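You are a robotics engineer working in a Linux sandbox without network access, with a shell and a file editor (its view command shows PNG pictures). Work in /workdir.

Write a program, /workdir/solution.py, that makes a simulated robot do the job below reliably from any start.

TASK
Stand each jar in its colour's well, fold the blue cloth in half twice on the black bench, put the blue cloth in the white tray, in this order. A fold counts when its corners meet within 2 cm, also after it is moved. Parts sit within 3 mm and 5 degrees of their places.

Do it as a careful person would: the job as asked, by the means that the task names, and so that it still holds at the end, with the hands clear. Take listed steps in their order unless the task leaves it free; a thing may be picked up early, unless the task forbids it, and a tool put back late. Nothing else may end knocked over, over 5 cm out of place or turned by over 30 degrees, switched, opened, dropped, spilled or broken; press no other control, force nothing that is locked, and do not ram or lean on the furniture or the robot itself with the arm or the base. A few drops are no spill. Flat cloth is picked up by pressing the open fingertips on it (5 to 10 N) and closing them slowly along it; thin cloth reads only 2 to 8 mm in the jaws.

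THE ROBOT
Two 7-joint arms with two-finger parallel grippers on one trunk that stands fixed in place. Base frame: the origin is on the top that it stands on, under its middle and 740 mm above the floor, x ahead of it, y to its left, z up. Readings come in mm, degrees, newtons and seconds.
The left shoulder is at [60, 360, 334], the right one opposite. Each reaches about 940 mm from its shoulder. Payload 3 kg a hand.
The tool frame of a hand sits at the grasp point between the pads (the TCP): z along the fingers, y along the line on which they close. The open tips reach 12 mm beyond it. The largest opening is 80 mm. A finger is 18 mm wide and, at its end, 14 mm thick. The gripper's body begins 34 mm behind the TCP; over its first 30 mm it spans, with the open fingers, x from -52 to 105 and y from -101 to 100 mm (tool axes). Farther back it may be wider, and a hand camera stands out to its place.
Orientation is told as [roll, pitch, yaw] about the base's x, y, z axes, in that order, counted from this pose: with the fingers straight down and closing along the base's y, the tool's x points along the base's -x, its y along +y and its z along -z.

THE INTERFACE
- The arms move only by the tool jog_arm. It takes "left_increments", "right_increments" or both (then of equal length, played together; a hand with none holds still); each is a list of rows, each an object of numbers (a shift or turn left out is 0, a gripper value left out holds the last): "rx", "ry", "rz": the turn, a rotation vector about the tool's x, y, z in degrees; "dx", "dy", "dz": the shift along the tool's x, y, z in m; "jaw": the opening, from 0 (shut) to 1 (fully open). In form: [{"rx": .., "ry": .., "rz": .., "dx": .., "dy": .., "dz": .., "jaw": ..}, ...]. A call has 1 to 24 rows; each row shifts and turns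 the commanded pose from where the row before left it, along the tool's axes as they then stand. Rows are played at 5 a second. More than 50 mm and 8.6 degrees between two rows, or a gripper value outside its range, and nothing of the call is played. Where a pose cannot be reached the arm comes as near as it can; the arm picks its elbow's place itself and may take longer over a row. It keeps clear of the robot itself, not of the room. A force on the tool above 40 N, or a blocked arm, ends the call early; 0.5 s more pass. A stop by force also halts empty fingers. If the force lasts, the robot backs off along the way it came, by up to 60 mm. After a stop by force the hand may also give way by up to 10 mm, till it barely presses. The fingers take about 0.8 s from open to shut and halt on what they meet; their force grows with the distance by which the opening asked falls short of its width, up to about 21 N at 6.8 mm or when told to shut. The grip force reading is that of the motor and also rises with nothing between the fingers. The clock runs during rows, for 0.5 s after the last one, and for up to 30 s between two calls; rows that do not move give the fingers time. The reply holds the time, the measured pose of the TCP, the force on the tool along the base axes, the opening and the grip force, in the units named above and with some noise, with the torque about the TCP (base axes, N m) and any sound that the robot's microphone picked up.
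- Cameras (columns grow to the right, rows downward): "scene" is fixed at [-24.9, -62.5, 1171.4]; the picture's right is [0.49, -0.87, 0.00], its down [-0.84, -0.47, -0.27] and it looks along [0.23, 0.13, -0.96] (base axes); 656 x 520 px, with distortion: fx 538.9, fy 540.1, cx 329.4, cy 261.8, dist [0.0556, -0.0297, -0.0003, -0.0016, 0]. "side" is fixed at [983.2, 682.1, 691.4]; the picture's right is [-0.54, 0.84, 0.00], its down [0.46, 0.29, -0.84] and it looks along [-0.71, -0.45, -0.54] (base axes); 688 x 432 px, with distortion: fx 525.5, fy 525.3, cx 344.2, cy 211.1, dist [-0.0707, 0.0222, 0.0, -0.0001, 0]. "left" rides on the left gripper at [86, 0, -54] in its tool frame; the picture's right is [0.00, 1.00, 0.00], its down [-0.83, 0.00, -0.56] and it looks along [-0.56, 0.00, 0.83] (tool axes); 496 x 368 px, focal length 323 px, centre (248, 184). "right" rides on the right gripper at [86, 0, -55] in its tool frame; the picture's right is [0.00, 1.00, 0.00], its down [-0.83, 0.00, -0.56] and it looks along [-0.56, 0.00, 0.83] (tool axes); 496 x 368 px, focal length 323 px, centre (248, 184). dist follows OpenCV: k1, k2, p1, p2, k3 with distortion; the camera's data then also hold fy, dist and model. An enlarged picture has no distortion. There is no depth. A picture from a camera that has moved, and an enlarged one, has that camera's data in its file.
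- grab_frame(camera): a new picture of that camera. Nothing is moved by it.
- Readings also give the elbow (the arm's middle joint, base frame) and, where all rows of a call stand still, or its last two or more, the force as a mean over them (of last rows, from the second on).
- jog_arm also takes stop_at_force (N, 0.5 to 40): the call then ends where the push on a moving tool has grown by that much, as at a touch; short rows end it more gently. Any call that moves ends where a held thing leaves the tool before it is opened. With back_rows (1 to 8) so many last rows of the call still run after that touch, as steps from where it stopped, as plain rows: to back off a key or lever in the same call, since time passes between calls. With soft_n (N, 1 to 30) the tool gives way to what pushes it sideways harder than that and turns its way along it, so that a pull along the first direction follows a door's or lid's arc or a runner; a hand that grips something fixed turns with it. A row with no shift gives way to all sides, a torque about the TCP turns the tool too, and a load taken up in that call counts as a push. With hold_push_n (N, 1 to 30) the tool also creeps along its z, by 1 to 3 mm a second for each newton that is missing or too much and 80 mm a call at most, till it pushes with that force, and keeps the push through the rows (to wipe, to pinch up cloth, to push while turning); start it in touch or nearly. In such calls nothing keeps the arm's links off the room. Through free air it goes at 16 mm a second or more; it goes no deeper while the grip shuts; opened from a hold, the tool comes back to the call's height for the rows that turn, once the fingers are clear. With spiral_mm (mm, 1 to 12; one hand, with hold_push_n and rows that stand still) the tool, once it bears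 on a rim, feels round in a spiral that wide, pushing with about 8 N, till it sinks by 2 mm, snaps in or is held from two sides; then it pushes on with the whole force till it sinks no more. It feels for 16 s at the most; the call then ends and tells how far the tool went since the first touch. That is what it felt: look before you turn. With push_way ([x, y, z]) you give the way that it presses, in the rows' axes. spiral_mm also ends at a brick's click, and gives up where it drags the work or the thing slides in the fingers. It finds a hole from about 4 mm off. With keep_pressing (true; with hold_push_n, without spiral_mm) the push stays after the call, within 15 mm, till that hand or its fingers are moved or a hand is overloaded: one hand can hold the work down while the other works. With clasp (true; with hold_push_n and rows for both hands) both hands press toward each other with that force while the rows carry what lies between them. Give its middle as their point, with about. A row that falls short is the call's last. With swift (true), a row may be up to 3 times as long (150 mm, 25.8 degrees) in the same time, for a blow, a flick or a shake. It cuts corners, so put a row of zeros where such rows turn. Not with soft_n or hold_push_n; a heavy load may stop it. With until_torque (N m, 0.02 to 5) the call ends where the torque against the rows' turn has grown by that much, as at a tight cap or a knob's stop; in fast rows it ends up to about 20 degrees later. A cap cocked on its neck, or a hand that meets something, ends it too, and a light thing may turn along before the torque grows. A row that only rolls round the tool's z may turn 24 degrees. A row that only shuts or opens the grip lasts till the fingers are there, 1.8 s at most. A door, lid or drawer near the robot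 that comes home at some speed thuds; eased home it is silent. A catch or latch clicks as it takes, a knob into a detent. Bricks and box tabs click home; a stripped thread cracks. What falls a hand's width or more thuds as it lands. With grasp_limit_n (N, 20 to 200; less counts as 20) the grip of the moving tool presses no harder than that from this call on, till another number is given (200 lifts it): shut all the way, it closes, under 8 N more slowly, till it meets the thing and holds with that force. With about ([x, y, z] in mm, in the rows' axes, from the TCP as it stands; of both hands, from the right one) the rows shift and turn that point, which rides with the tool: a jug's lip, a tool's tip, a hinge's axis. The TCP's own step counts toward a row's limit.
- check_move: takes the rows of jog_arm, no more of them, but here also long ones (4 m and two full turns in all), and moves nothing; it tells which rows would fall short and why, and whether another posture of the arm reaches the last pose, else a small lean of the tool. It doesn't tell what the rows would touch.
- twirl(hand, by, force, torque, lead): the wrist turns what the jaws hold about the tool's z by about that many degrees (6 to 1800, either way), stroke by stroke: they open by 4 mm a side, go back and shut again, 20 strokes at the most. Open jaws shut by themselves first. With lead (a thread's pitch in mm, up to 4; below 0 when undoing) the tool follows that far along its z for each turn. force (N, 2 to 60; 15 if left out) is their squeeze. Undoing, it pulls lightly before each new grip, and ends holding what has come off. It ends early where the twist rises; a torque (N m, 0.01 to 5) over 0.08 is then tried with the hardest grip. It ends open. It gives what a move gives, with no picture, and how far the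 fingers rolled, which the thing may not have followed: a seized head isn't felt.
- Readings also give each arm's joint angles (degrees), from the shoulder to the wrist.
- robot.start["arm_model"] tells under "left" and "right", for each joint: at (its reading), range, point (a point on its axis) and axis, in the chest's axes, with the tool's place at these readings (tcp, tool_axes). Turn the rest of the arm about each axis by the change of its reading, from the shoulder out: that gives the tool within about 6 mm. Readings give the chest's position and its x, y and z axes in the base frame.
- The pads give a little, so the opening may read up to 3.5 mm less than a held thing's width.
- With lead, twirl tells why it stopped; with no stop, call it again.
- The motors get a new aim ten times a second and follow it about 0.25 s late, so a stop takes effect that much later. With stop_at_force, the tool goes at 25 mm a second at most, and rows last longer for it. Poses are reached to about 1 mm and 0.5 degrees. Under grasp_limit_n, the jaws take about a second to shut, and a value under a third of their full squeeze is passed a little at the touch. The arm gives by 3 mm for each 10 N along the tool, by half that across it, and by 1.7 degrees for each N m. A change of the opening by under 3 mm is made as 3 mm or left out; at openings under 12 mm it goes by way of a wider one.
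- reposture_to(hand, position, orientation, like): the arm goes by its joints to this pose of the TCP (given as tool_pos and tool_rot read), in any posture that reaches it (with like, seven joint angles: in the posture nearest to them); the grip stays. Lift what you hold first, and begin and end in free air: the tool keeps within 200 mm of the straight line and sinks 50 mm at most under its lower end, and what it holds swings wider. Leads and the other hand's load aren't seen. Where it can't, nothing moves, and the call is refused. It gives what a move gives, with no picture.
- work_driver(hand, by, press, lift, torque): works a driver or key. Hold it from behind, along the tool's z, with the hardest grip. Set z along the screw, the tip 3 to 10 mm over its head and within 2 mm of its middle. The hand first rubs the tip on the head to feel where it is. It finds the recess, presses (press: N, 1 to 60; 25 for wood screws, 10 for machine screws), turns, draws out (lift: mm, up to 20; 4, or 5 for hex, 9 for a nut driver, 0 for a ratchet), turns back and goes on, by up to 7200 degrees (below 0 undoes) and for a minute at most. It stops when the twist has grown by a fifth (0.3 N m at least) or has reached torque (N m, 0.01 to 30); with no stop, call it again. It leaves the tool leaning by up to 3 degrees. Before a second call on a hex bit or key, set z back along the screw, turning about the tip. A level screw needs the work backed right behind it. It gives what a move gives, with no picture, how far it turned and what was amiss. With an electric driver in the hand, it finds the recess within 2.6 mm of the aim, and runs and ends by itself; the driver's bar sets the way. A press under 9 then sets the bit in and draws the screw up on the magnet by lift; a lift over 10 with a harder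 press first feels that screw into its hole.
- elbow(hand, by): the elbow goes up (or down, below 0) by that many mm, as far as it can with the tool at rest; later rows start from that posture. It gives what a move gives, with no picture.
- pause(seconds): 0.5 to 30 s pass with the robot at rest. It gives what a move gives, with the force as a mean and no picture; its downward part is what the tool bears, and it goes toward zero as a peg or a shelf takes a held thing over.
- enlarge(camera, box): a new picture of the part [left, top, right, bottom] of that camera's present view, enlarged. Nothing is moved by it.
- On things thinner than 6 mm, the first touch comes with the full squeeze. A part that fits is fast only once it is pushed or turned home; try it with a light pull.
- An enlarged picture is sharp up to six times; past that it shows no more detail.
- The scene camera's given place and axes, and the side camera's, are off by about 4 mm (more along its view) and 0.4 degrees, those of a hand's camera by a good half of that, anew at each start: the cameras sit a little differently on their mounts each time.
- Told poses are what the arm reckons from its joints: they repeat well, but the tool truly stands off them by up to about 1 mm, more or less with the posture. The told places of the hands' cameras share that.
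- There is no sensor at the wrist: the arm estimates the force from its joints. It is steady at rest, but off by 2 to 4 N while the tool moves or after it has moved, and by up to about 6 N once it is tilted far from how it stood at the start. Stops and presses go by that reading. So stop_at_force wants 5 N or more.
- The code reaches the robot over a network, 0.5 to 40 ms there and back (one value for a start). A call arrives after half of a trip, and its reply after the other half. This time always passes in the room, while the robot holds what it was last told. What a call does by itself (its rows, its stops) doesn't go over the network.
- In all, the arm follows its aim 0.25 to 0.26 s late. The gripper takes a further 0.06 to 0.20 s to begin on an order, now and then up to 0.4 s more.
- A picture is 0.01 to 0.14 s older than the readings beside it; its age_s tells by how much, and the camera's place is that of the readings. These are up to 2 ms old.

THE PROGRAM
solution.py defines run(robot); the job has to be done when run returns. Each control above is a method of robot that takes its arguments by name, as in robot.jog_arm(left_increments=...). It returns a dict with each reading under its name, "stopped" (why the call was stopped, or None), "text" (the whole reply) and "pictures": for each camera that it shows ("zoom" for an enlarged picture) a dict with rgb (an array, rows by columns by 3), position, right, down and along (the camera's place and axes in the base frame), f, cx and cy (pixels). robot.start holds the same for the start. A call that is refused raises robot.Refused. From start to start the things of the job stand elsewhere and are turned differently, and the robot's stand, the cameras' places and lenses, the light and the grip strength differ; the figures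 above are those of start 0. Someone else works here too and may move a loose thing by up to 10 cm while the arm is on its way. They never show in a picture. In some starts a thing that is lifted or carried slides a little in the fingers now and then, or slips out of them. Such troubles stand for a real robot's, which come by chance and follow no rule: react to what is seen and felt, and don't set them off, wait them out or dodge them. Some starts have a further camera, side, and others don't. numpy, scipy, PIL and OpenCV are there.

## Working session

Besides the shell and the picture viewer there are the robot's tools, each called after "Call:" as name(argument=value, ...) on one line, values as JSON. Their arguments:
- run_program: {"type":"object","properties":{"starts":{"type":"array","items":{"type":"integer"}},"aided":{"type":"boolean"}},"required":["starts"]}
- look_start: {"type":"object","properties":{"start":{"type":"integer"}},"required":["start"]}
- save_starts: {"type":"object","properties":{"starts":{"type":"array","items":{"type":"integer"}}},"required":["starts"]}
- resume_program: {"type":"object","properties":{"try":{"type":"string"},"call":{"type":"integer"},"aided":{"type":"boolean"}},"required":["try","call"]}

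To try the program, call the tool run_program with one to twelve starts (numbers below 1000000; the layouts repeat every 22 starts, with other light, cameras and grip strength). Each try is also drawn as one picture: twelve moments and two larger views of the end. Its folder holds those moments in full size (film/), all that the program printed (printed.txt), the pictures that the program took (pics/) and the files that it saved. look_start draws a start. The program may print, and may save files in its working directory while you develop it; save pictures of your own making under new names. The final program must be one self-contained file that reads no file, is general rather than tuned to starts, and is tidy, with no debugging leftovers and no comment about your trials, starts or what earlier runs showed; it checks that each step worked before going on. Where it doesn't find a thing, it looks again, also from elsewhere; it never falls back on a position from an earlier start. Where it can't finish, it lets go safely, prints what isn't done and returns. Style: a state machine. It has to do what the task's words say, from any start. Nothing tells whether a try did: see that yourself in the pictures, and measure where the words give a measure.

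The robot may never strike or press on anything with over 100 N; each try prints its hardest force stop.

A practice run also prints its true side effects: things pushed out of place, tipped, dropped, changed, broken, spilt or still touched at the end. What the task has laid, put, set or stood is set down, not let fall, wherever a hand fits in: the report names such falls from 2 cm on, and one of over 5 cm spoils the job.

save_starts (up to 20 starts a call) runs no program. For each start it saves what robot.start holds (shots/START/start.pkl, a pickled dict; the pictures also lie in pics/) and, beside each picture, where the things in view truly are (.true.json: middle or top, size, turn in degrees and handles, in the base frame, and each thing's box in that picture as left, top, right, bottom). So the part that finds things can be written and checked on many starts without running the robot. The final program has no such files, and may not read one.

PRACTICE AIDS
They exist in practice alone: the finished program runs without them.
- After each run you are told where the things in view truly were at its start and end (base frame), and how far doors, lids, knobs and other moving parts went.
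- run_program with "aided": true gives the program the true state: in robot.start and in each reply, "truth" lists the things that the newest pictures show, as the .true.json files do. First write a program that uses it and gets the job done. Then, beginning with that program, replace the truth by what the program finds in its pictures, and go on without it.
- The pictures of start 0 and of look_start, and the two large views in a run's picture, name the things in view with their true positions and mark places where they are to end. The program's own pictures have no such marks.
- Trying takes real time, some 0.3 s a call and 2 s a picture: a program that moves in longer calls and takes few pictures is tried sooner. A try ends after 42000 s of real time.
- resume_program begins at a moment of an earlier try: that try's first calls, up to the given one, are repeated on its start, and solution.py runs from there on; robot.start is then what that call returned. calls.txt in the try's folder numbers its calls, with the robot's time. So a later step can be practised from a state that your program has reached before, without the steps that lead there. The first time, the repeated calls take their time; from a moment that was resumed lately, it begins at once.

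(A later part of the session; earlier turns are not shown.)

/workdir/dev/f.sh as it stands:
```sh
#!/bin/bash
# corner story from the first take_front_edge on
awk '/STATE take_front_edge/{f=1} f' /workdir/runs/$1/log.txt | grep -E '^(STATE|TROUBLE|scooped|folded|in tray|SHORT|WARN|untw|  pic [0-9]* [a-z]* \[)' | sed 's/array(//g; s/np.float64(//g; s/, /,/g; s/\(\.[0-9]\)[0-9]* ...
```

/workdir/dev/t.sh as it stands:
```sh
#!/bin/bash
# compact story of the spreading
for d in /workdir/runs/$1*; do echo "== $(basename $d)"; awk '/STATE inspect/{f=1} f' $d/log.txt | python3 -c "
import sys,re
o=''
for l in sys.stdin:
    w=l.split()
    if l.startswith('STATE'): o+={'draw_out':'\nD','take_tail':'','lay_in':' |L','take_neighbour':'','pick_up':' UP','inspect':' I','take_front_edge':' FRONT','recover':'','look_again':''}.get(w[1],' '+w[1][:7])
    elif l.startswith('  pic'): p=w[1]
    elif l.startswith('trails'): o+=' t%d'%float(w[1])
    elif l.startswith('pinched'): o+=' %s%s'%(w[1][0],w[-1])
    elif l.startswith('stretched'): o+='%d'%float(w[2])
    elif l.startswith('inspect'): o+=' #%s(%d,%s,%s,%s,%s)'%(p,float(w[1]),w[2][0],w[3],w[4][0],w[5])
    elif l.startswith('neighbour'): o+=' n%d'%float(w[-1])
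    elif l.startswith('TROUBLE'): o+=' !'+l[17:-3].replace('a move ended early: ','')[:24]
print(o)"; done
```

Call:
resume_program(try="063_start91", call=116, aided=true)

```text
start 91: the program ran to its end; ended at 139 s after 13 calls; force stops 0; side effects: none; picture: runs/065_start91/film.png
truly, at the start (base frame, mm): rough paste jar middle [371.0, -96.0, 22.0], turned -80.0 degrees; coarse paste jar middle [445.0, -146.0, 22.0], turned 13.0 degrees; medium paste jar middle [338.0, -217.0, 22.0], turned 34.0 degrees; fine paste jar middle [271.0, 12.0, 22.0], turned -176.0 degrees; blue cloth middle [297.0, 198.0, 22.0], its own corners [[275.0, 81.0, 1.0], [271.0, 218.0, 1.0], [353.0, 297.0, 1.0], [248.0, 239.0, 26.0]], 19% lying open; black bench top [150.0, 200.0, 0.0], turned 90.0 degrees; tray top [331.0, 557.0, 4.0], turned 84.0 degrees; white tray middle [331.0, 557.0, 15.0], turned 84.0 degrees
truly, at the end (base frame, mm): rough paste jar middle [196.0, -210.0, 28.0], turned -91.0 degrees; coarse paste jar middle [196.0, -150.0, 28.0], turned -1.0 degrees; medium paste jar middle [196.0, -90.0, 28.0], turned 19.0 degrees; fine paste jar middle [196.0, -30.0, 28.0], turned -161.0 degrees; blue cloth middle [440.0, 261.0, 22.0], its own corners [[426.0, 317.0, 42.0], [418.0, 258.0, 1.0], [420.0, 175.0, 1.0], [490.0, 264.0, 1.0]], 20% lying open; black bench top [150.0, 200.0, 0.0], turned 90.0 degrees; tray top [331.0, 557.0, 4.0], turned 84.0 degrees; paste holder middle [200.0, -120.0, 12.0], turned 90.0 degrees; white tray middle [331.0, 557.0, 15.0], turned 84.0 degrees
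up 80.0 [399.1 274.9 291.3] (0, 0)
down 66.0 [399.6 274.2 109.2] (0, 0)
dz 66.0 [399.5 274.7 109.4] (0, 0)
dx 66.0 [399.4 274.1 109.6] (0, 0)
dy 66.0 [399.4 274.2 109.7] (0, 0)
up 66.0 [399.8 275.1 289.1] (0, 0)
```

```bash
cd /workdir; python3 -c "
import cv2; im=cv2.imread('runs/063_start82/film.png'); print(im.shape); cv2.imwrite('view/m.png',im[600:])"; dev/f.sh 063_start82 | tail -12; awk '/STATE lay_in_tray/{f=1} f' runs/063_start82/log.txt | grep '^  t' | sed 's/ q\[[^]]*\]//g; s/ R .*//' | head -8; dev/t.sh 063 | grep -v 'not in view' | sed 's/FRONT fold check_f turn_st FRONT fold check_f look_fo FRONT lay_in_ check_t withdra/OK/; s/ #[0-9]*(/(/g' | cut -c1-230
```

```text
(1000, 1280, 3)
folded? [11.  11.3] 97
STATE look_for_tray
untwisted left [-51.0,-16.5,28.4,124.9,-6.4,100.6,-24.9] [-26.4,0,0,135,0,45,-26.4]
STATE look_again
untwisted left [7.5,4.2,18.4,111.5,13.1,96.0,24.2] [31.8,0,0,135,0,45,31.9]
STATE take_front_edge
scooped [4.0]
STATE lay_in_tray
STATE check_tray
in tray -33.6
folded? [6.  7.5] 95
STATE withdraw
  t543.3 (29s) L [509,235,46][-30,0,-68] F[-1,0,0] o4.0
  t547.8 (63s) L [332,403,74][-28,0,-28] F[0,0,0] o4.0
  t552.6 (69s) L [271,629,37][-28,0,-28] F[0,1,0] o4.0
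  t553.5 (11s) L [271,629,37][-28,0,-28] F[0,1,-1] o16.0
  t554.9 (15s) L [280,646,59][-28,0,-28] F[0,-1,-1] o16.0
  t556.0 (2s) L [280,646,139][-28,0,-28] F[-2,0,-1] o16.0
  t558.6 (6s) L [360,547,337][0,34,0] F[-2,4,0] o79.8
  t561.9 (10s) L [521,481,359][0,0,-90] F[0,2,0] o79.8
== 063_start68
 I(242,F,26,F,22) UP l2.7
D t302 r4.9 |L278(316,T,7,F,52) n177 r1.7
D t197 l2.1
D t365 r0.0 r0.0 r2.5 |L316(418,F,155,F,45) n235 r1.7 |L236(244,T,3,T,67) n221 l2.3 |L255(317,T,4,T,78) I(315,T,4,T,76) OK
== 063_start73
 I(261,T,29,F,20) UP l4.1
D t246 r2.2
D t368 l2.2 |L306(293,F,4,T,72) n247 l0.0 l3.0 |L248(319,T,5,T,81) I(318,T,5,T,85) FRONT OK
== 063_start75
 I(249,F,37,F,19) UP l4.8
D t205 r2.1
D t361 l2.9 |L296(390,F,57,F,33) n231 l2.3 |L265(249,F,16,F,55) n115 r2.1
D t324 l3.4 |L279(403,F,23,F,40) n136 l0.0 l2.3
D t292 r2.5
D t373 l1.9 |L356(310,F,6,F,64) n238 l2.5 |L242(192,T,6,T,56) n210 r2.1 |L226(274,T,3,T,66) n188 l1.7
D t383 r4.0 |L331(438,F,127,F,42) n212 r1.9 |L263(313,T,4,T,80) I(313,T,4,T,79) FRONT OK
== 063_start76
 I(228,F,12,F,19) UP l4.8
D t288 r2.3
D t362 l4.2 |L308(308,F,64,F,41) n246 l0.0 l0.0 l2.4 |L214(252,T,8,T,65) n232 r2.4 |L !fell short
D t291 r0.0 r2.2
D t331 l4.2 |L295(303,F,12,F,56) n192 l2.4
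D t330 r0.0 r1.6 |L278(318,T,6,T,83) I(318,T,5,T,83) FRONT OK
== 063_start79
 I(276,T,72,F,21) UP l5.0
D t292 r2.7
D t379 l2.5 |L321(308,F,13,F,49) n221 l2.3 |L257(12,F,20,T,37) n208 r0.0 r2.7 |L226(314,T,8,T,69) I(315,T,8,T,69) FRONT OK
== 063_start82
 I(196,F,15,F,18) UP l3.6
D t287 r6.3
D t349 l2.7
D t380 r2.5 |L318(296,F,20,F,57) n212 r2.5 |L252(279,T,5,T,63) n196 l2.1
D t351 r0.0 r2.3 |L286(272,T,7,F,61) n254 r1.7 |L265(316,T,9,T,77) I(319,T,9,T,79) OK
== 063_start85
 I(231,F,61,F,21) UP l0.0 l2.5
D t405 r2.3 |L370(313,F,10,F,58) n242 r2.5 |L262(318,T,2,T,81) I(318,T,2,T,82) OK
== 063_start86
 I(233,F,19,F,19) UP l5.1
D t259 r2.0
D t361 l2.7 |L316(501,F,198,F,55) n258 l0.0 l2.7 |L274(313,T,2,T,75) I(314,T,3,T,78) OK
== 063_start87
 I(240,F,17,F,19) UP l6.5
D t307 r2.3
D t390 l4.3 |L318(399,T,152,F,43) n241 l0.0 l0.0 l2.5 |L218(319,T,14,T,72) I(319,T,14,T,80) OK
== 063_start91
 I(262,T,39,F,20) UP l4.0
== 063_start92
 I(166,F,18,F,24) UP l4.8
D t223 r5.6
D t310 l2.5
D t335 r2.2 |L262(322,T,13,T,49) n119 r2.5
D t344 l3.1 |L320(317,F,7,F,59) n199 l2.5
D t227 r2.0
D t338 l2.2 |L308(312,F,6,T,81) n252 l2.0 |L236(322,F,18,T,72) n225 r0.0 r2.5 |L258(314,T,4,T,79) I(316,T,4,T,81) FRONT OK
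== 063_start94
 I(147,F,13,F,20) UP l6.5
D t299 r0.0 r0.0 r2.3
D t343 l4.9 |L295(403,T,47,F,37) n241 l0.0 l0.0 l2.3 |L225(235,T,4,T,60) n211 r2.5 |L !fell short
D t320 r3.1 |L281(246,F,5,T,67) n246 r2.2 |L235(222,F,9,T,59) n219 l0.0 l3.1 |L253(314,F,5,T,79) n200 r2.2
D t325 l4.5 |L285(371,F,91,F,36) n202 l2.3
D t339 r2.5 |L315(316,T,8,F,57) n185 r2.2
D t388 l0.0 l2.5 |L335(410,F,185,F,52) n250 l0.0 l0.2 l1.8 |L236(315,T,4,T,69) I(317,T,3,T,76) FRONT FRONT OK
```

View /workdir/view/m.png

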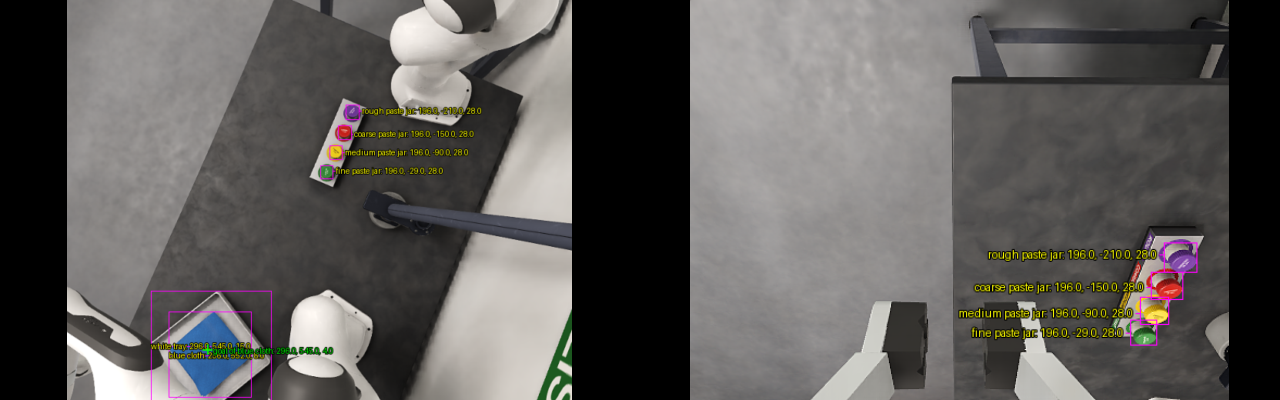

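```bash
cd /workdir && wc -l src/*.py && cat src/50_cloth.py
```

```text
  122 src/10_head.py
  373 src/20_view.py
  194 src/30_arms.py
  343 src/40_jars.py
  209 src/50_cloth.py
  390 src/60_steps.py
   32 src/90_run.py
 1663 total
# ---------------------------------------------------------------- handling the cloth

HOVER_Z, HANG_Z = 105.0, 305.0
OVERHANG, INSET = 22.0, 15.0   # of an edge that is to be scooped, and of the fingers from its ends
SCOOP_LEAN, TOE = 55.0, 12.0
HANDS_APART = 200.0            # the least distance between the hands
ASIDE = {hand: at((520, 480 * SIDE[hand]), 360, attitude(-90 * SIDE[hand])) for hand in HANDS}

Manner = namedtuple("Manner", "opening inset z crosswise")
MANNERS = (Manner(46.0, 17.0, 12.3, False), Manner(56.0, 22.0, 11.5, False),
           Manner(50.0, 18.0, 11.3, True), Manner(64.0, 24.0, 10.8, True))
Pinch = namedtuple("Pinch", "xy closing anchor")  # closing is a heading; anchor is on the outline


def hold(hand, xy, z, line=90.0, lean=0.0, toe=0.0, low=0.0):
    """The pose with the fingertips at that place, closing across a line that heads from the
    right hand to the left. The fingers lean to point to that line's left and toe in along it.
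    With `low`, half the opening, the place is that of the lower fingertip."""
    toed = Rotation.from_euler("x", -SIDE[hand] * toe, degrees=True).as_matrix() @ attitude(-90 * SIDE[hand])
    R = turned(turned(toed, 0, lean), line - 90)
    return shifted(at(xy, z, R), low * np.sign(R[2, 1]) * R[:, 1] - TIP * R[:, 2])


def pair(middle, z, span, line=90.0, lean=0.0, toe=0.0):
    return {hand: hold(hand, middle + SIDE[hand] * span / 2 * towards(line), z, line, lean, toe)
            for hand in HANDS}


def closing_along(closing, yaw):
    """Fingers down and closing along that heading, the way round that is nearer to that yaw."""
    return attitude(yaw + (closing - yaw) % 180 - 90)


def through(*stations):
    """Each hand's way through stations that are given as {hand: pose}."""
    return {hand: [station[hand] for station in stations] for hand in stations[0]}


def pinch_at_corner(shape, near, closing, manner):
    """A pinch along the weave at the corner near that place; on the bias the cloth would only
    shear. A sharp point is several layers, and is taken across."""
    corner = min(shape.corners(150), key=lambda c: norm(c.xy - near), default=None)
    if corner is None or norm(corner.xy - near) > 45:
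        return pinch_at_edge(shape, near, closing, manner)
    choices = [shape.inset(corner.index, way, manner.opening / 2 + 3, manner.inset) for way in (1, -1)]
    xy, along = max(choices, key=lambda choice: abs(choice[1] @ towards(closing)))
    if norm(xy - corner.xy) > manner.opening + 6:
        return Pinch(corner.xy + 30 * corner.inward, heading(corner.inward) + 90, corner.xy)
    return Pinch(xy, heading(along), corner.xy)


def pinch_at_edge(shape, near, _closing, manner):
    """A pinch that gathers the edge near that place into a ridge."""
    index = shape.nearest(near)
    middle, along = line_through(shape.stretch(index - 12, 48))
    if norm(middle - near) > 45:
        raise Trouble("the cloth's edge is not where it was seen")
    return Pinch(middle + (manner.opening / 2 + 3) * left_of(along), heading(along) + 90, middle)


def clear_of_tray(tray, pose):
    """The pose, raised till the gripper's body clears the tray's rim and the bench."""
    face = [(x, y, -34) for x in np.linspace(-52, 105, 27) for y in np.linspace(-101, 101, 35)]
    points = pose.p + face @ pose.R.T
    least = np.where(np.abs(outside_tray(tray, points[:, :2])) < 10, TRAY_RIM + 3, 5)
    return shifted(pose, max((least - points[:, 2]).max(), 0.0) * UP)


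def shape_in(view, z=CLOTH_THICKNESS):
    outline = find_cloth(view, z)
    if outline is None or area(outline) < 900:
        raise Trouble("the cloth is not in view")
    return Shape(outline)


class ClothHands:
    """What the hands do with the cloth: pinch, slide, scoop, carry and let go of it."""

    def __init__(self, arms):
        self.arms = arms
        self.holding = set()

    def lifted(self, hand, z=HOVER_Z):
        now = self.arms.aim[hand]
        return eased(hand, at(now.p, max(now.p[2], z), now.R))

    def step_aside(self, hand):
        if norm(self.arms.aim[hand].p - ASIDE[hand].p) > 20:
            self.arms.go(hand, self.lifted(hand), ASIDE[hand], ease=True)
            self.arms.untwist(hand)

    def look_down(self, xy, distance):
        """The left camera's view straight down on that place, with the right hand out of it."""
        self.step_aside("right")
        self.arms.go("left", self.lifted("left"), looking_at([*xy, 0.0], distance, 0), opening=FULL_OPENING, ease=True)
        self.arms.untwist("left")
        return self.arms.look("left")

    def look_from_side(self, hand, xy, distance):
        """The cloth's shape about that place, seen from above and from this hand's own side."""
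        pose = looking_at([*xy, 0.0], distance, -90 * SIDE[hand], 18)
        self.arms.go(hand, self.lifted(hand), pose, opening=FULL_OPENING, ease=True)
        return shape_in(self.arms.look(hand))

    def keep_apart(self, hand, xy):
        if norm(xy - self.arms.aim[OTHER[hand]].p[:2]) < HANDS_APART - 12:
            raise Trouble("the hands would come too close")

    def pinch(self, hand, plan, shape, near, line=90.0):
        """Pinches where plan() says, looking again from close above, till the cloth stays in
        the fingers. The hand is turned as near as may be to holding it across that line."""
        arms = self.arms
        for manner in MANNERS:
            pinch = plan(shape, near, line + (0 if manner.crosswise else 90), manner)
            R = closing_along(pinch.closing, line - 90 - 90 * SIDE[hand])
            self.keep_apart(hand, pinch.xy)
            arms.go(hand, self.lifted(hand), at(pinch.xy, HOVER_Z, R), opening=manner.opening, ease=True)
            pinch = plan(shape_in(arms.look(hand)), pinch.anchor, pinch.closing, manner)
            self.keep_apart(hand, pinch.xy)
            if self.gather(hand, at(pinch.xy, manner.z, closing_along(pinch.closing, yaw_of(hand, R)))):
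                self.holding.add(hand)
                return
            arms.go(hand, self.lifted(hand), opening=manner.opening)
            shape, near = shape_in(arms.look(hand)), pinch.anchor
        raise Trouble("the cloth does not come up in the fingers")

    def gather(self, hand, pose):
        """Presses the open fingertips on the cloth, closes them slowly along it and lifts a
        little; tells whether the cloth is in them."""
        arms = self.arms
        arms.go(hand, at(pose.p, 34, pose.R))
        if arms.feel(hand, pose, 14):
            pose = at(pose.p, max(pose.p[2], arms.pose(hand).p[2] - 1.5), pose.R)
        for _ in range(4):
            arms.play({hand: [pose]}, step=4.0)
            if not arms.close_slowly(hand) or arms.opening(hand) < 12:
                break
        pressed = arms.opening(hand)  # DEV
        arms.play({hand: [shifted(pose, 26 * UP)]}, opening=0, step=13.0)
        DEV.log("pinched", hand, pose.p, round(yaw_of(hand, pose.R)), pressed, arms.opening(hand))  # DEV
        return self.has_cloth(hand)

    def has_cloth(self, hand):
        return 0.8 < self.arms.opening(hand) < 25 and self.arms.squeeze(hand) > 1

    def carry(self, *stations, step=35.0):
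        """Takes the hands through these stations, each {hand: pose}, and checks their hold."""
        for hand in self.holding:
            if self.arms.squeeze(hand) < 15:
                self.arms.tighten(hand)
        self.arms.move(through(*stations), step=step, ease=True)
        if not all(map(self.has_cloth, self.holding)):
            raise Trouble("the cloth has slipped out")

    def span(self):
        return norm((self.arms.aim["left"].p - self.arms.aim["right"].p)[:2])

    def let_go(self, *hands, away=(0.0, 0.0)):
        self.arms.grip(44, *hands)
        self.holding -= set(hands)
        self.arms.move({hand: [eased(hand, shifted(self.arms.aim[hand], [*away, rise])) for rise in (30, 90)]
                        for hand in hands})

    def draw_off(self, shift, *hands):
        """Opens leaning fingers a little and draws them from under the edge they held."""
        self.arms.grip(16, *hands)
        self.holding.clear()
        for by, step in ((shift, 9.0), (80 * UP, 30.0)):
            self.arms.move({hand: [shifted(self.arms.aim[hand], by)] for hand in hands}, step=step, ease=True)

    def slide(self, way, layers, opening, legs=1):
        """Presses lightly on the cloth and slides it. way(share, z) is the hands' station at
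        that share of the way, with the fingertips at that height."""
        arms, z = self.arms, 1.25 * layers - 0.4
        arms.move(through({hand: self.lifted(hand) for hand in way(0, z)}, way(0, 95), way(0, z + 14)),
                  opening=opening)
        arms.move(through(way(0, z)), step=5.0)
        arms.move(through(*[way((leg + 1) / legs, z) for leg in range(legs)]), step=7.0)
        DEV.log("slid", [arms.push(hand) for hand in HANDS])  # DEV
        arms.move(through(way(1, 45)))

    def scoop(self, lanes, edge):
        """Takes cloth that overhangs the bench's edge by its faces, each hand at about its y:
        the lower finger comes in beneath it and rises just clear of the bench. Returns the
        lanes as they were set by sight of the cloth's sides."""
        arms, lanes = self.arms, dict(lanes)

        def way(*stops):
            return {hand: [hold(hand, (edge + out, y), z, 90, SCOOP_LEAN,
                                np.clip(17 - 0.08 * SIDE[hand] * y, 8, 22), low) for out, z, low in stops]
                    for hand, y in lanes.items()}

        arms.move({hand: [self.lifted(hand), *poses] for hand, poses in way((31, 110, 0)).items()}, opening=56)
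        for hand in lanes:
            side = find_side(arms.look(hand), np.array([edge, lanes[hand] + SIDE[hand] * INSET]), SIDE[hand])
            DEV.log("side", hand, lanes[hand] + SIDE[hand] * INSET, side)  # DEV
            if side is not None:
                lanes[hand] = side - SIDE[hand] * INSET
        arms.move(way((51, -32, 28)))
        arms.move(way((7, -32, 28)), step=15.0)
        arms.move(way((8, -2, 28)), step=10.0)
        arms.grip(28, *lanes)
        arms.move(way((7, 2, 14)), step=12.0)
        arms.grip(0, *lanes)
        self.holding = set(lanes)
        DEV.log("scooped", [arms.opening(hand) for hand in lanes])  # DEV
        return lanes
```

```bash
cd /workdir && cat src/90_run.py && cat dev/x13.py
```

```text
# ---------------------------------------------------------------- the state machine

def work(robot, part, state, steps):
    """Runs one part's states until one names no successor; tells whether that was reached."""
    setbacks = (Trouble, robot.Refused, ValueError, IndexError)  # the last two: a senseless picture
    for _ in range(steps):
        DEV.log("STATE", state.__name__)  # DEV
        if state.__name__ in ("pick_up", "draw_out", "take_neighbour", "take_tail") and part.arms.readings["clock"] > DEV.limit: return False  # DEV
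        try:
            state = state()
        except setbacks as setback:
            print("Setback in %s: %s" % (state.__name__, setback))
            DEV.log("TROUBLE", repr(setback))  # DEV
            state = part.recover
        if state is None:
            return True
    try:
        part.give_up()
    except setbacks as setback:
        print("The hands could not be taken clear: %s" % setback)
    return False


def run(robot):
    arms = Arms(robot)
    jars = JarSteps(arms)
    if not work(robot, jars, jars.survey, 180):
        print("Not done: the jars are not all in their wells, and the cloth is not folded.")
        return
    cloth = ClothSteps(arms)
    if not work(robot, cloth, cloth.look_for_tray, 200):
        print("Not done: the cloth is not folded twice and in the tray.")
def clings(view, xy):
    rows, columns = np.nonzero(view.mask("blue")[-70:])
    pixels = np.column_stack([columns, rows + view.size[1] - 70])
    return len(pixels), int((np.linalg.norm(view.on_level(pixels, 0.0)[:, :2] - xy, axis=1) > 440).sum()) if len(pixels) else 0
def run(robot):
    arms = Arms(robot); C = ClothSteps(arms); hands = C.hands; hands.holding = {"left"}
    p = arms.aim["left"]
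    def tell(tag):
        v = arms.look("left")
        t = DEV.truth.get("blue cloth"); print(tag, t and t["top_z"], arms.pose("left").p, clings(v, p.p[:2]))
    arms.grip(44, "left")
    arms.move({"left": [eased("left", shifted(p, [0, 0, rise])) for rise in (30, 90, 235)]}); tell("up")
    arms.go("left", at(p.p, 110, p.R), opening=80); tell("down")
    for axis in ("dz", "dx", "dy"):
        arms.note(robot.jog_arm(left_increments=[{axis: d} for d in (-0.045, 0.045) * 3])); tell(axis)
    arms.go("left", at(p.p, 290, p.R)); tell("up")
```

```bash
cd /workdir && cat src/60_steps.py
```

```text
# ---------------------------------------------------------------- the cloth's states

LANE_X = 400.0
FOLD_LANE = (30.0, 105.0)                   # the y of the cloth's middle in each fold
FOLD_LEAD = (2.0, 2.5)                      # how far the top layer slips back as it is let go
LEAST_READING = {1: 0.8, 2: 2.35, 4: 4.0}   # of the opening, with so many layers in the jaws


class ClothSteps:
    """The states that spread the cloth, fold it twice and lay it in the tray.

    Whatever trails farthest from the fingers is a corner. Held by a corner and an edge and drawn
    in over the bench's edge, the cloth shows that corner's neighbour; the hands then go round it
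    from corner to corner till a whole edge lies flat at the front. For the folds the cloth is
    scooped up where it overhangs the bench, which takes all its layers and leaves no ridge."""

    def __init__(self, arms):
        self.arms, self.hands = arms, ClothHands(arms)
        self.middle = WORK_MIDDLE.copy()
        self.edge = self.tray = self.shape = None
        self.folds = self.swaps = self.lays = self.tries = self.searches = self.setbacks = 0
        self.keeper = "left"                              # the hand that keeps hold of a corner
        self.overhangs, self.lanes = {}, {}

    def view_cloth(self, distance):
        """Looks down on the whole cloth, and on the bench's edge before it."""
        for _ in range(3):
            view = self.hands.look_down(np.clip(self.middle, (390, -150), (440, 450)), distance)
            self.shape = shape_in(view)
            self.middle = self.shape.middle
            edge = find_bench_edge(view)
            DEV.log("view", edge, round(self.shape.area / 973), self.shape.box_corners().tolist() and self.shape.box_corners().round().astype(int).tolist())  # DEV
            self.edge = self.edge or edge
            if self.edge and view.shows(view.project(np.insert(self.shape.points, 2, 0, axis=1)), 3).all():
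                return
            distance = 520
        if not self.edge:
            raise Trouble("the bench's edge is not in view")

    # spreading

    def has_front_edge(self, shape):
        """Whether a whole edge of the cloth lies flat and square at its front."""
        right, left = shape.box()[:2]
        corners = shape.box_corners()[:2]
        side = corners[1] - corners[0]
        square = all(80 < shape.corner_at(index).angle < 109 for index in (right, left))
        bow = gap_to_line(shape.side(right, left), *corners).max()
        placed = np.all(np.abs(corners - [self.edge - 60, 20]) < (95, 250))
        DEV.log("inspect", norm(side), square, round(bow), placed, round(shape.area / 973))  # DEV
        return (square and bow < 28 and placed and abs(norm(side) - CLOTH_SIDE - 3) < 14
                and shape.area > 0.62 * CLOTH_SIDE ** 2)

    def inspect(self):
        """Sees how the cloth lies, at first and after any trouble."""
        self.view_cloth(470)
        self.tries += 1
        if self.folds == 1 and self.tries < 4 and self.is_folded(1):
            return self.turn_strip
        self.folds = 0
        return self.take_front_edge if self.tries < 3 and self.has_front_edge(self.shape) else self.pick_up

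    def pick_up(self):
        """Takes the cloth by the end that is easiest to reach. Where it lies against the tray it
        may be caught on the wall, and is lifted straight up from there."""
        def effort(end):
            cramped = min(wrist_room("left", at(end.xy + 30 * end.inward, TIP, attitude())), 0)
            return norm(end.xy - (LANE_X, 0)) - 9 * cramped

        hands, end = self.hands, min(self.shape.ends(), key=effort)
        self.keeper = "left" if end.xy[1] > -60 else "right"
        hands.step_aside(OTHER[self.keeper])
        hands.pinch(self.keeper, pinch_at_corner, self.shape, end.xy)
        gaps = outside_tray(self.tray, self.shape.points)
        if gaps.min() < 8 and self.keeper == "left":
            x, y = self.shape.points[gaps.argmin()]
            hands.carry({"left": hands.lifted("left", 170)},
                        *[{"left": hold("left", (max(x, 380), y + 25), z)} for z in (330, 490)], step=25.0)
        return self.draw_out

    def draw_out(self):
        """Hangs the cloth from one hand and lays it down towards that hand's side, far enough
        to pull it straight."""
        hands, hand, way = self.hands, self.keeper, SIDE[self.keeper]
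        self.folds = self.lays = self.tries = 0
        hands.step_aside(OTHER[hand])
        hands.carry({hand: hands.lifted(hand, 170)}, {hand: hold(hand, (LANE_X, -235 * way), 430)})
        self.arms.untwist(hand)
        hands.carry(*[{hand: hold(hand, (LANE_X, y * way), z)} for y, z in ((-235, 350), (20, 200), (275, 45))])
        return self.take_tail

    def change_hands(self, shape, corner):
        """Lets go of the cloth and takes it by that corner with the other hand."""
        self.hands.let_go(self.keeper)
        self.hands.step_aside(self.keeper)
        self.keeper = OTHER[self.keeper]
        self.hands.pinch(self.keeper, pinch_at_corner, shape, corner)
        return self.draw_out

    def take_tail(self):
        """The trailing end is a corner. If the cloth trails short or is thick in the jaws it does
        not hang by a corner yet, and the free hand takes over; else it takes an edge beside it."""
        hands, keeper, free = self.hands, self.keeper, OTHER[self.keeper]
        shape = hands.look_from_side(free, (LANE_X, 30 * SIDE[free]), 340)
        tail = shape.farthest(towards(90 * SIDE[free]))
        held, tip = self.arms.aim[keeper].p[:2], shape.points[tail]
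        DEV.log("trails", norm(tip - held))  # DEV
        if norm(tip - held) < 300 or (self.arms.opening(keeper) > 3.6 and self.swaps < 2):
            self.swaps += 1
            return self.change_hands(shape, tip)
        self.swaps = 0
        spots = np.array([shape.stretch(tail, way * 110)[-1] for way in (1, -1)])
        hands.pinch(free, pinch_at_edge, shape, spots[gap_to_line(spots, held, tip).argmax()])
        return self.lay_in

    def lay_in(self):
        """Stretches the cloth between the hands, lowers it before the bench and draws it in
        over the edge, which smooths it and leaves its farthest corner trailing. A corner that
        was pinched for its other edge is twisted outward, lest its side fold under."""
        arms, hands = self.arms, self.hands
        self.lays += 1
        left, right = (arms.aim[hand].p[:2] for hand in HANDS)
        span, line = hands.span() - 5, heading(left - right)
        middle = np.array([self.edge - 75, 8.0])

        def station(xy, z, span, line=90.0):
            poses = pair(xy, z, span, line)
            if self.lays > 2:
                p, R = poses[self.keeper]
                poses[self.keeper] = Pose(p, turned(R, -135 * SIDE[self.keeper]))
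            return poses

        hands.carry({hand: hands.lifted(hand, 150) for hand in HANDS},
                    station((middle + (left + right) / 2) / 2, 230, span, (line + 90) / 2),
                    station(middle, HANG_Z, span))
        arms.raise_elbows()
        arms.play(through(station(middle, HANG_Z, 400)), step=5.0, stop_at_force=5)
        DEV.log("stretched", span, hands.span())  # DEV
        span = max(hands.span() - 9, HANDS_APART)
        hands.carry(station(middle, HANG_Z, span))
        DEV.snap(arms)  # DEV
        inward = ((-40, 110), (-150, 42), (-238, 36)) if self.lays == 1 else ((-114, 125), (-225, 130), (-256, 40))
        hands.carry(*[station(np.array([self.edge + x, middle[1]]), z, span)
                      for x, z in ((45, HANG_Z), (45, 130), *inward)], step=30.0)
        if self.lays > 1:
            self.keeper = OTHER[self.keeper]
        hands.let_go(OTHER[self.keeper])
        return self.take_neighbour

    def take_neighbour(self):
        """The corner that trails on the keeper's side is a neighbour of the one that is held."""
        hands, keeper, free = self.hands, self.keeper, OTHER[self.keeper]
        shape = hands.look_from_side(free, (self.edge - 110, 8.0), 420)
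        if self.has_front_edge(shape):
            hands.let_go(keeper)
            self.middle = shape.middle
            return self.inspect
        held = self.arms.aim[keeper].p[:2]
        tip = shape.points[shape.farthest(towards((15 if self.lays == 1 else 40) * SIDE[keeper]))]
        DEV.log("neighbour", tip, norm(tip - held))  # DEV
        if self.lays > 4 or norm(tip - held) > CLOTH_SIDE + 10 or tip[0] < held[0] + 50:
            return self.draw_out
        if norm(tip - held) < HANDS_APART + 8:
            return self.change_hands(shape, tip)
        hands.pinch(free, pinch_at_corner, shape, tip, heading(SIDE[keeper] * (held - tip)))
        return self.lay_in

    # folding

    def front_points(self):
        """Where on the cloth's front edge each hand is to scoop it up."""
        right, left = self.shape.box_corners()[:2]
        front = self.shape.side(*self.shape.box()[:2])
        lanes = {"left": left[1] - INSET}
        if self.folds < 2:
            lanes["right"] = right[1] + INSET
        return {hand: np.array([np.median(front[np.argsort(np.abs(front[:, 1] - y))[:9], 0]), y])
                for hand, y in lanes.items()}

    def take_front_edge(self):
        """Slides the cloth's front edge out over the bench's and scoops it up. An edge that is
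        askew, or that droops and hides its length, is first drawn back and looked at again."""
        hands, layers = self.hands, 2 ** self.folds
        points = self.front_points()
        DEV.log("front", points)  # DEV
        self.tries += 1
        if self.tries > 6:
            return self.pick_up
        middle = np.mean(list(points.values()), 0)
        line = heading(points["left"] - points["right"]) if layers == 1 else 90.0
        overhang = OVERHANG + (3 if layers == 4 else 0)
        drooping = max(xy[0] for xy in points.values()) > self.edge + (4 if layers == 1 else overhang + 6)
        unsure = drooping or abs(line - 90) > 8
        shift = min(self.edge - 30 - middle[0], -35 * drooping) if unsure else self.edge + overhang - middle[0]
        if layers == 1:
            span = norm(points["left"] - points["right"])
            points = {hand: middle + [shift, SIDE[hand] * span / 2] for hand in HANDS}

            def way(share, z):
                now = line + share * (90 - line)
                return pair(middle + [share * shift, 0] + 60 * towards(now + 90), z, span - 20, now)
        else:
            points = {hand: xy + [shift, 0] for hand, xy in points.items()}

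            def way(share, z):
                return {"left": hold("left", (middle[0] - 65 + share * shift, self.shape.middle[1]), z)}

        if unsure or abs(shift) > 3:
            hands.slide(way, layers, 30, legs=3)
        if unsure:
            return self.look_again
        self.overhangs = {hand: xy[0] - self.edge for hand, xy in points.items()}
        self.lanes = hands.scoop({hand: xy[1] for hand, xy in points.items()}, self.edge)
        if min(map(self.arms.opening, self.lanes)) < LEAST_READING[layers]:
            hands.let_go(*self.lanes, away=(40.0, 0.0))
            return self.look_again
        return self.fold if self.folds < 2 else self.lay_in_tray

    def look_again(self):
        self.view_cloth(430)
        return self.take_front_edge

    def lift_front_edge(self, z, lean=0.0):
        self.hands.carry(*[{hand: hold(hand, (self.edge - back, y), height, 90, leaning, TOE)
                            for hand, y in self.lanes.items()}
                           for back, height, leaning in ((20, 110, 35), (40, z, lean))])

    def fold(self):
        """Lowers the hanging cloth before the bench and draws it in over the edge till its lower
        half lies flat, then carries the held corners forward onto that half's corners. That half
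        may slide along, so its corners are looked for again after each stage."""
        arms, hands = self.arms, self.hands
        thickness = CLOTH_THICKNESS * 2 ** self.folds
        reach = (self.lanes["left"] - self.lanes["right"]) / 2 + 1
        if self.folds == 0:
            reach = np.clip(CLOTH_SIDE / 2 - INSET, reach, reach + 4)
        ends = {hand: np.array([self.edge - 55, FOLD_LANE[self.folds] + SIDE[hand] * reach]) for hand in HANDS}

        def station(back, z, lean=0.0):
            return {hand: hold(hand, ends[hand] - [back[hand] if isinstance(back, dict) else back, 0],
                               z, 90, lean, TOE) for hand in HANDS}

        def find_ends():
            corners = {hand: find_lower_corner(arms.look(hand), ends[hand] + [0, SIDE[hand] * INSET],
                                               np.array([1, SIDE[hand]]), thickness) for hand in HANDS}
            DEV.log("lower", corners)  # DEV
            if any(corner is None for corner in corners.values()):
                raise Trouble("the lower half's corners are not in view")
            if abs(norm(corners["left"] - corners["right"]) - 2 * (reach + INSET)) > 22:
                raise Trouble("the lower half does not lie flat")
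            middle = np.mean(list(corners.values()), 0)[1]
            return {hand: np.array([corners[hand][0], middle + SIDE[hand] * reach]) for hand in HANDS}

        self.lift_front_edge(HANG_Z + 10)
        arms.raise_elbows()
        hands.carry(station(-102, HANG_Z + 10), step=15.0)
        arms.wait(1.0)
        hands.carry(station(-102, 135), station(190, 135), step=25.0)
        hands.carry(station(135, 130), station(90, 110, 10), step=25.0)
        ends = find_ends()
        hands.carry(station(50, 68, 30), step=15.0)
        ends = find_ends()
        short = {hand: out - FOLD_LEAD[self.folds] for hand, out in self.overhangs.items()}
        hands.carry(station(short, 19 + thickness, 45), step=10.0)
        DEV.log("aimed", ends, short); arms.look("left")  # DEV
        hands.draw_off(np.array([36.0, 0.0, 3.0]), *HANDS)
        self.middle = (ends["left"] + ends["right"]) / 2 - [78, 0]
        return self.check_fold

    def is_folded(self, folds):
        """Whether the outline last seen is the rectangle that so many good folds leave: corners
        that miss each other make it wider or longer."""
        wanted = np.array([CLOTH_SIDE / 2, CLOTH_SIDE / folds])
        extra = np.sort(self.shape.sides) - wanted
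        DEV.log("folded?", extra, round(100 * self.shape.area / self.shape.sides.prod()))  # DEV
        return np.all((extra > -8) & (extra < 12 + wanted / 24)) and self.shape.area > 0.87 * self.shape.sides.prod()

    def check_fold(self):
        self.view_cloth(400)
        if not self.is_folded(self.folds + 1):
            return self.pick_up
        self.folds += 1
        self.tries = 0
        return self.turn_strip if self.folds == 1 else self.look_for_tray

    def turn_strip(self):
        """Turns the strip by a quarter under light fingers, so that an end faces the front."""
        start = self.shape.middle
        line = (heading(line_through(self.shape.points)[1]) - 45) % 180 + 45
        self.middle = np.array([self.edge - 162, FOLD_LANE[1]])

        def way(share, z):
            now = line + share * (180 - line)
            return pair(start + share * (self.middle - start) - 16 * towards(now), z, HANDS_APART + 24, now)

        self.hands.slide(way, 2, 70, legs=9)
        self.view_cloth(430)
        return self.take_front_edge if self.is_folded(1) else self.pick_up

    # into the tray

    def look_for_tray(self):
        places = ((340, 520), (300, 620), (400, 420), (420, 640))
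        place = np.array(places[self.searches % len(places)], float)
        self.searches += 1
        self.tray = find_tray(self.hands.look_down(place, 480), place)
        if self.tray is None:
            return self.look_for_tray
        self.searches = 0
        return self.look_again if self.folds == 2 else self.inspect

    def way_into_tray(self):
        """The heading that the packet is to have in the tray, and where the fingers come to
        the tray and end in it. The way runs along a diagonal and keeps off the arm's foot."""
        ways = []
        for axis in self.tray.turn + np.arange(0, 180, 90):
            end = self.tray.middle + 56 * towards(axis) + 60 * towards(axis + 90)
            lead = end - 330 * towards(axis + 43)
            crowding = max(240 - gap_to_line(np.array([[60, 360]]), lead, end)[0], 0)
            ways.append((crowding + 0.5 * abs(axis - 88), axis, np.minimum(lead, (self.edge - 35, math.inf)), end))
        return min(ways, key=lambda way: way[0])[1:]

    def lay_in_tray(self):
        """Draws the packet by its open corner along the bench and over a corner of the tray:
        trailing like this it stays flat, whereas it would curl up if it hung."""
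        hands = self.hands
        axis, lead, end = self.way_into_tray()
        start = np.array([self.edge, self.lanes["left"]])

        def station(xy, z, turn=axis, lean=28.0):
            return {"left": clear_of_tray(self.tray, eased("left", hold("left", xy, z, turn + 90, lean)))}

        def before_end(by, z):
            return station(end + by * unit(lead - end), z)

        hands.carry({"left": hold("left", start + [3, 4], 24, 93, 45)}, station(start + [-25, 45], 36, 22, 30), step=12.0)
        hands.carry(station((start + lead) / 2, 58, 50), station(lead, 62, (axis + 60) / 2), before_end(235, 64), step=15.0)
        DEV.snap(self.arms)  # DEV
        hands.carry(before_end(110, 58), before_end(30, 36), station(end, 26), step=12.0)
        hands.draw_off(np.append(20 * towards(axis), 22), "left")
        return self.check_tray

    def check_tray(self):
        view = self.hands.look_down(np.maximum(self.tray.middle, (320, 0)), 430)
        self.shape = shape_in(view, TRAY_FLOOR + 6)
        self.middle = self.shape.middle
        self.tray = find_tray(view, self.tray.middle) or self.tray
        inside = outside_tray(self.tray, self.shape.points).max()
        DEV.log("in tray", inside)  # DEV
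        return self.withdraw if self.is_folded(2) and inside < 0 else self.pick_up

    def withdraw(self):
        for hand in HANDS:
            self.hands.step_aside(hand)
        return None

    def put_down(self):
        """Lowers what is held onto the bench and lets go of it."""
        for hand in list(self.hands.holding):
            self.middle = np.array([LANE_X - 30, 120 * SIDE[hand]])
            way = [self.hands.lifted(hand, 170), hold(hand, self.middle, HANG_Z + 100), hold(hand, self.middle, 40)]
            self.arms.play({hand: way}, step=25.0, ease=True)
            self.hands.let_go(hand)

    def give_up(self):
        self.recover()
        self.put_down()
        self.withdraw()

    def recover(self):
        """Cloth that is still held is drawn out afresh from one hand; else it is looked for.
        Every third time it is put down first, lest the same hold fail again and again."""
        arms, hands = self.arms, self.hands
        self.setbacks += 1
        held = [hand for hand in (self.keeper, OTHER[self.keeper])
                if hand in hands.holding and hands.has_cloth(hand)]
        hands.holding = set(held[:1])
        free = [hand for hand in HANDS if hand not in hands.holding]
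        arms.grip(44, *free)
        arms.play({hand: [hands.lifted(hand, 140)] for hand in free})
        arms.raise_elbows()
        if held and self.setbacks % 3 == 0:
            hands.step_aside(OTHER[held[0]])
            self.put_down()
        if not hands.holding:
            return self.inspect if self.tray else self.look_for_tray
        self.keeper = held[0]
        return self.draw_out
```

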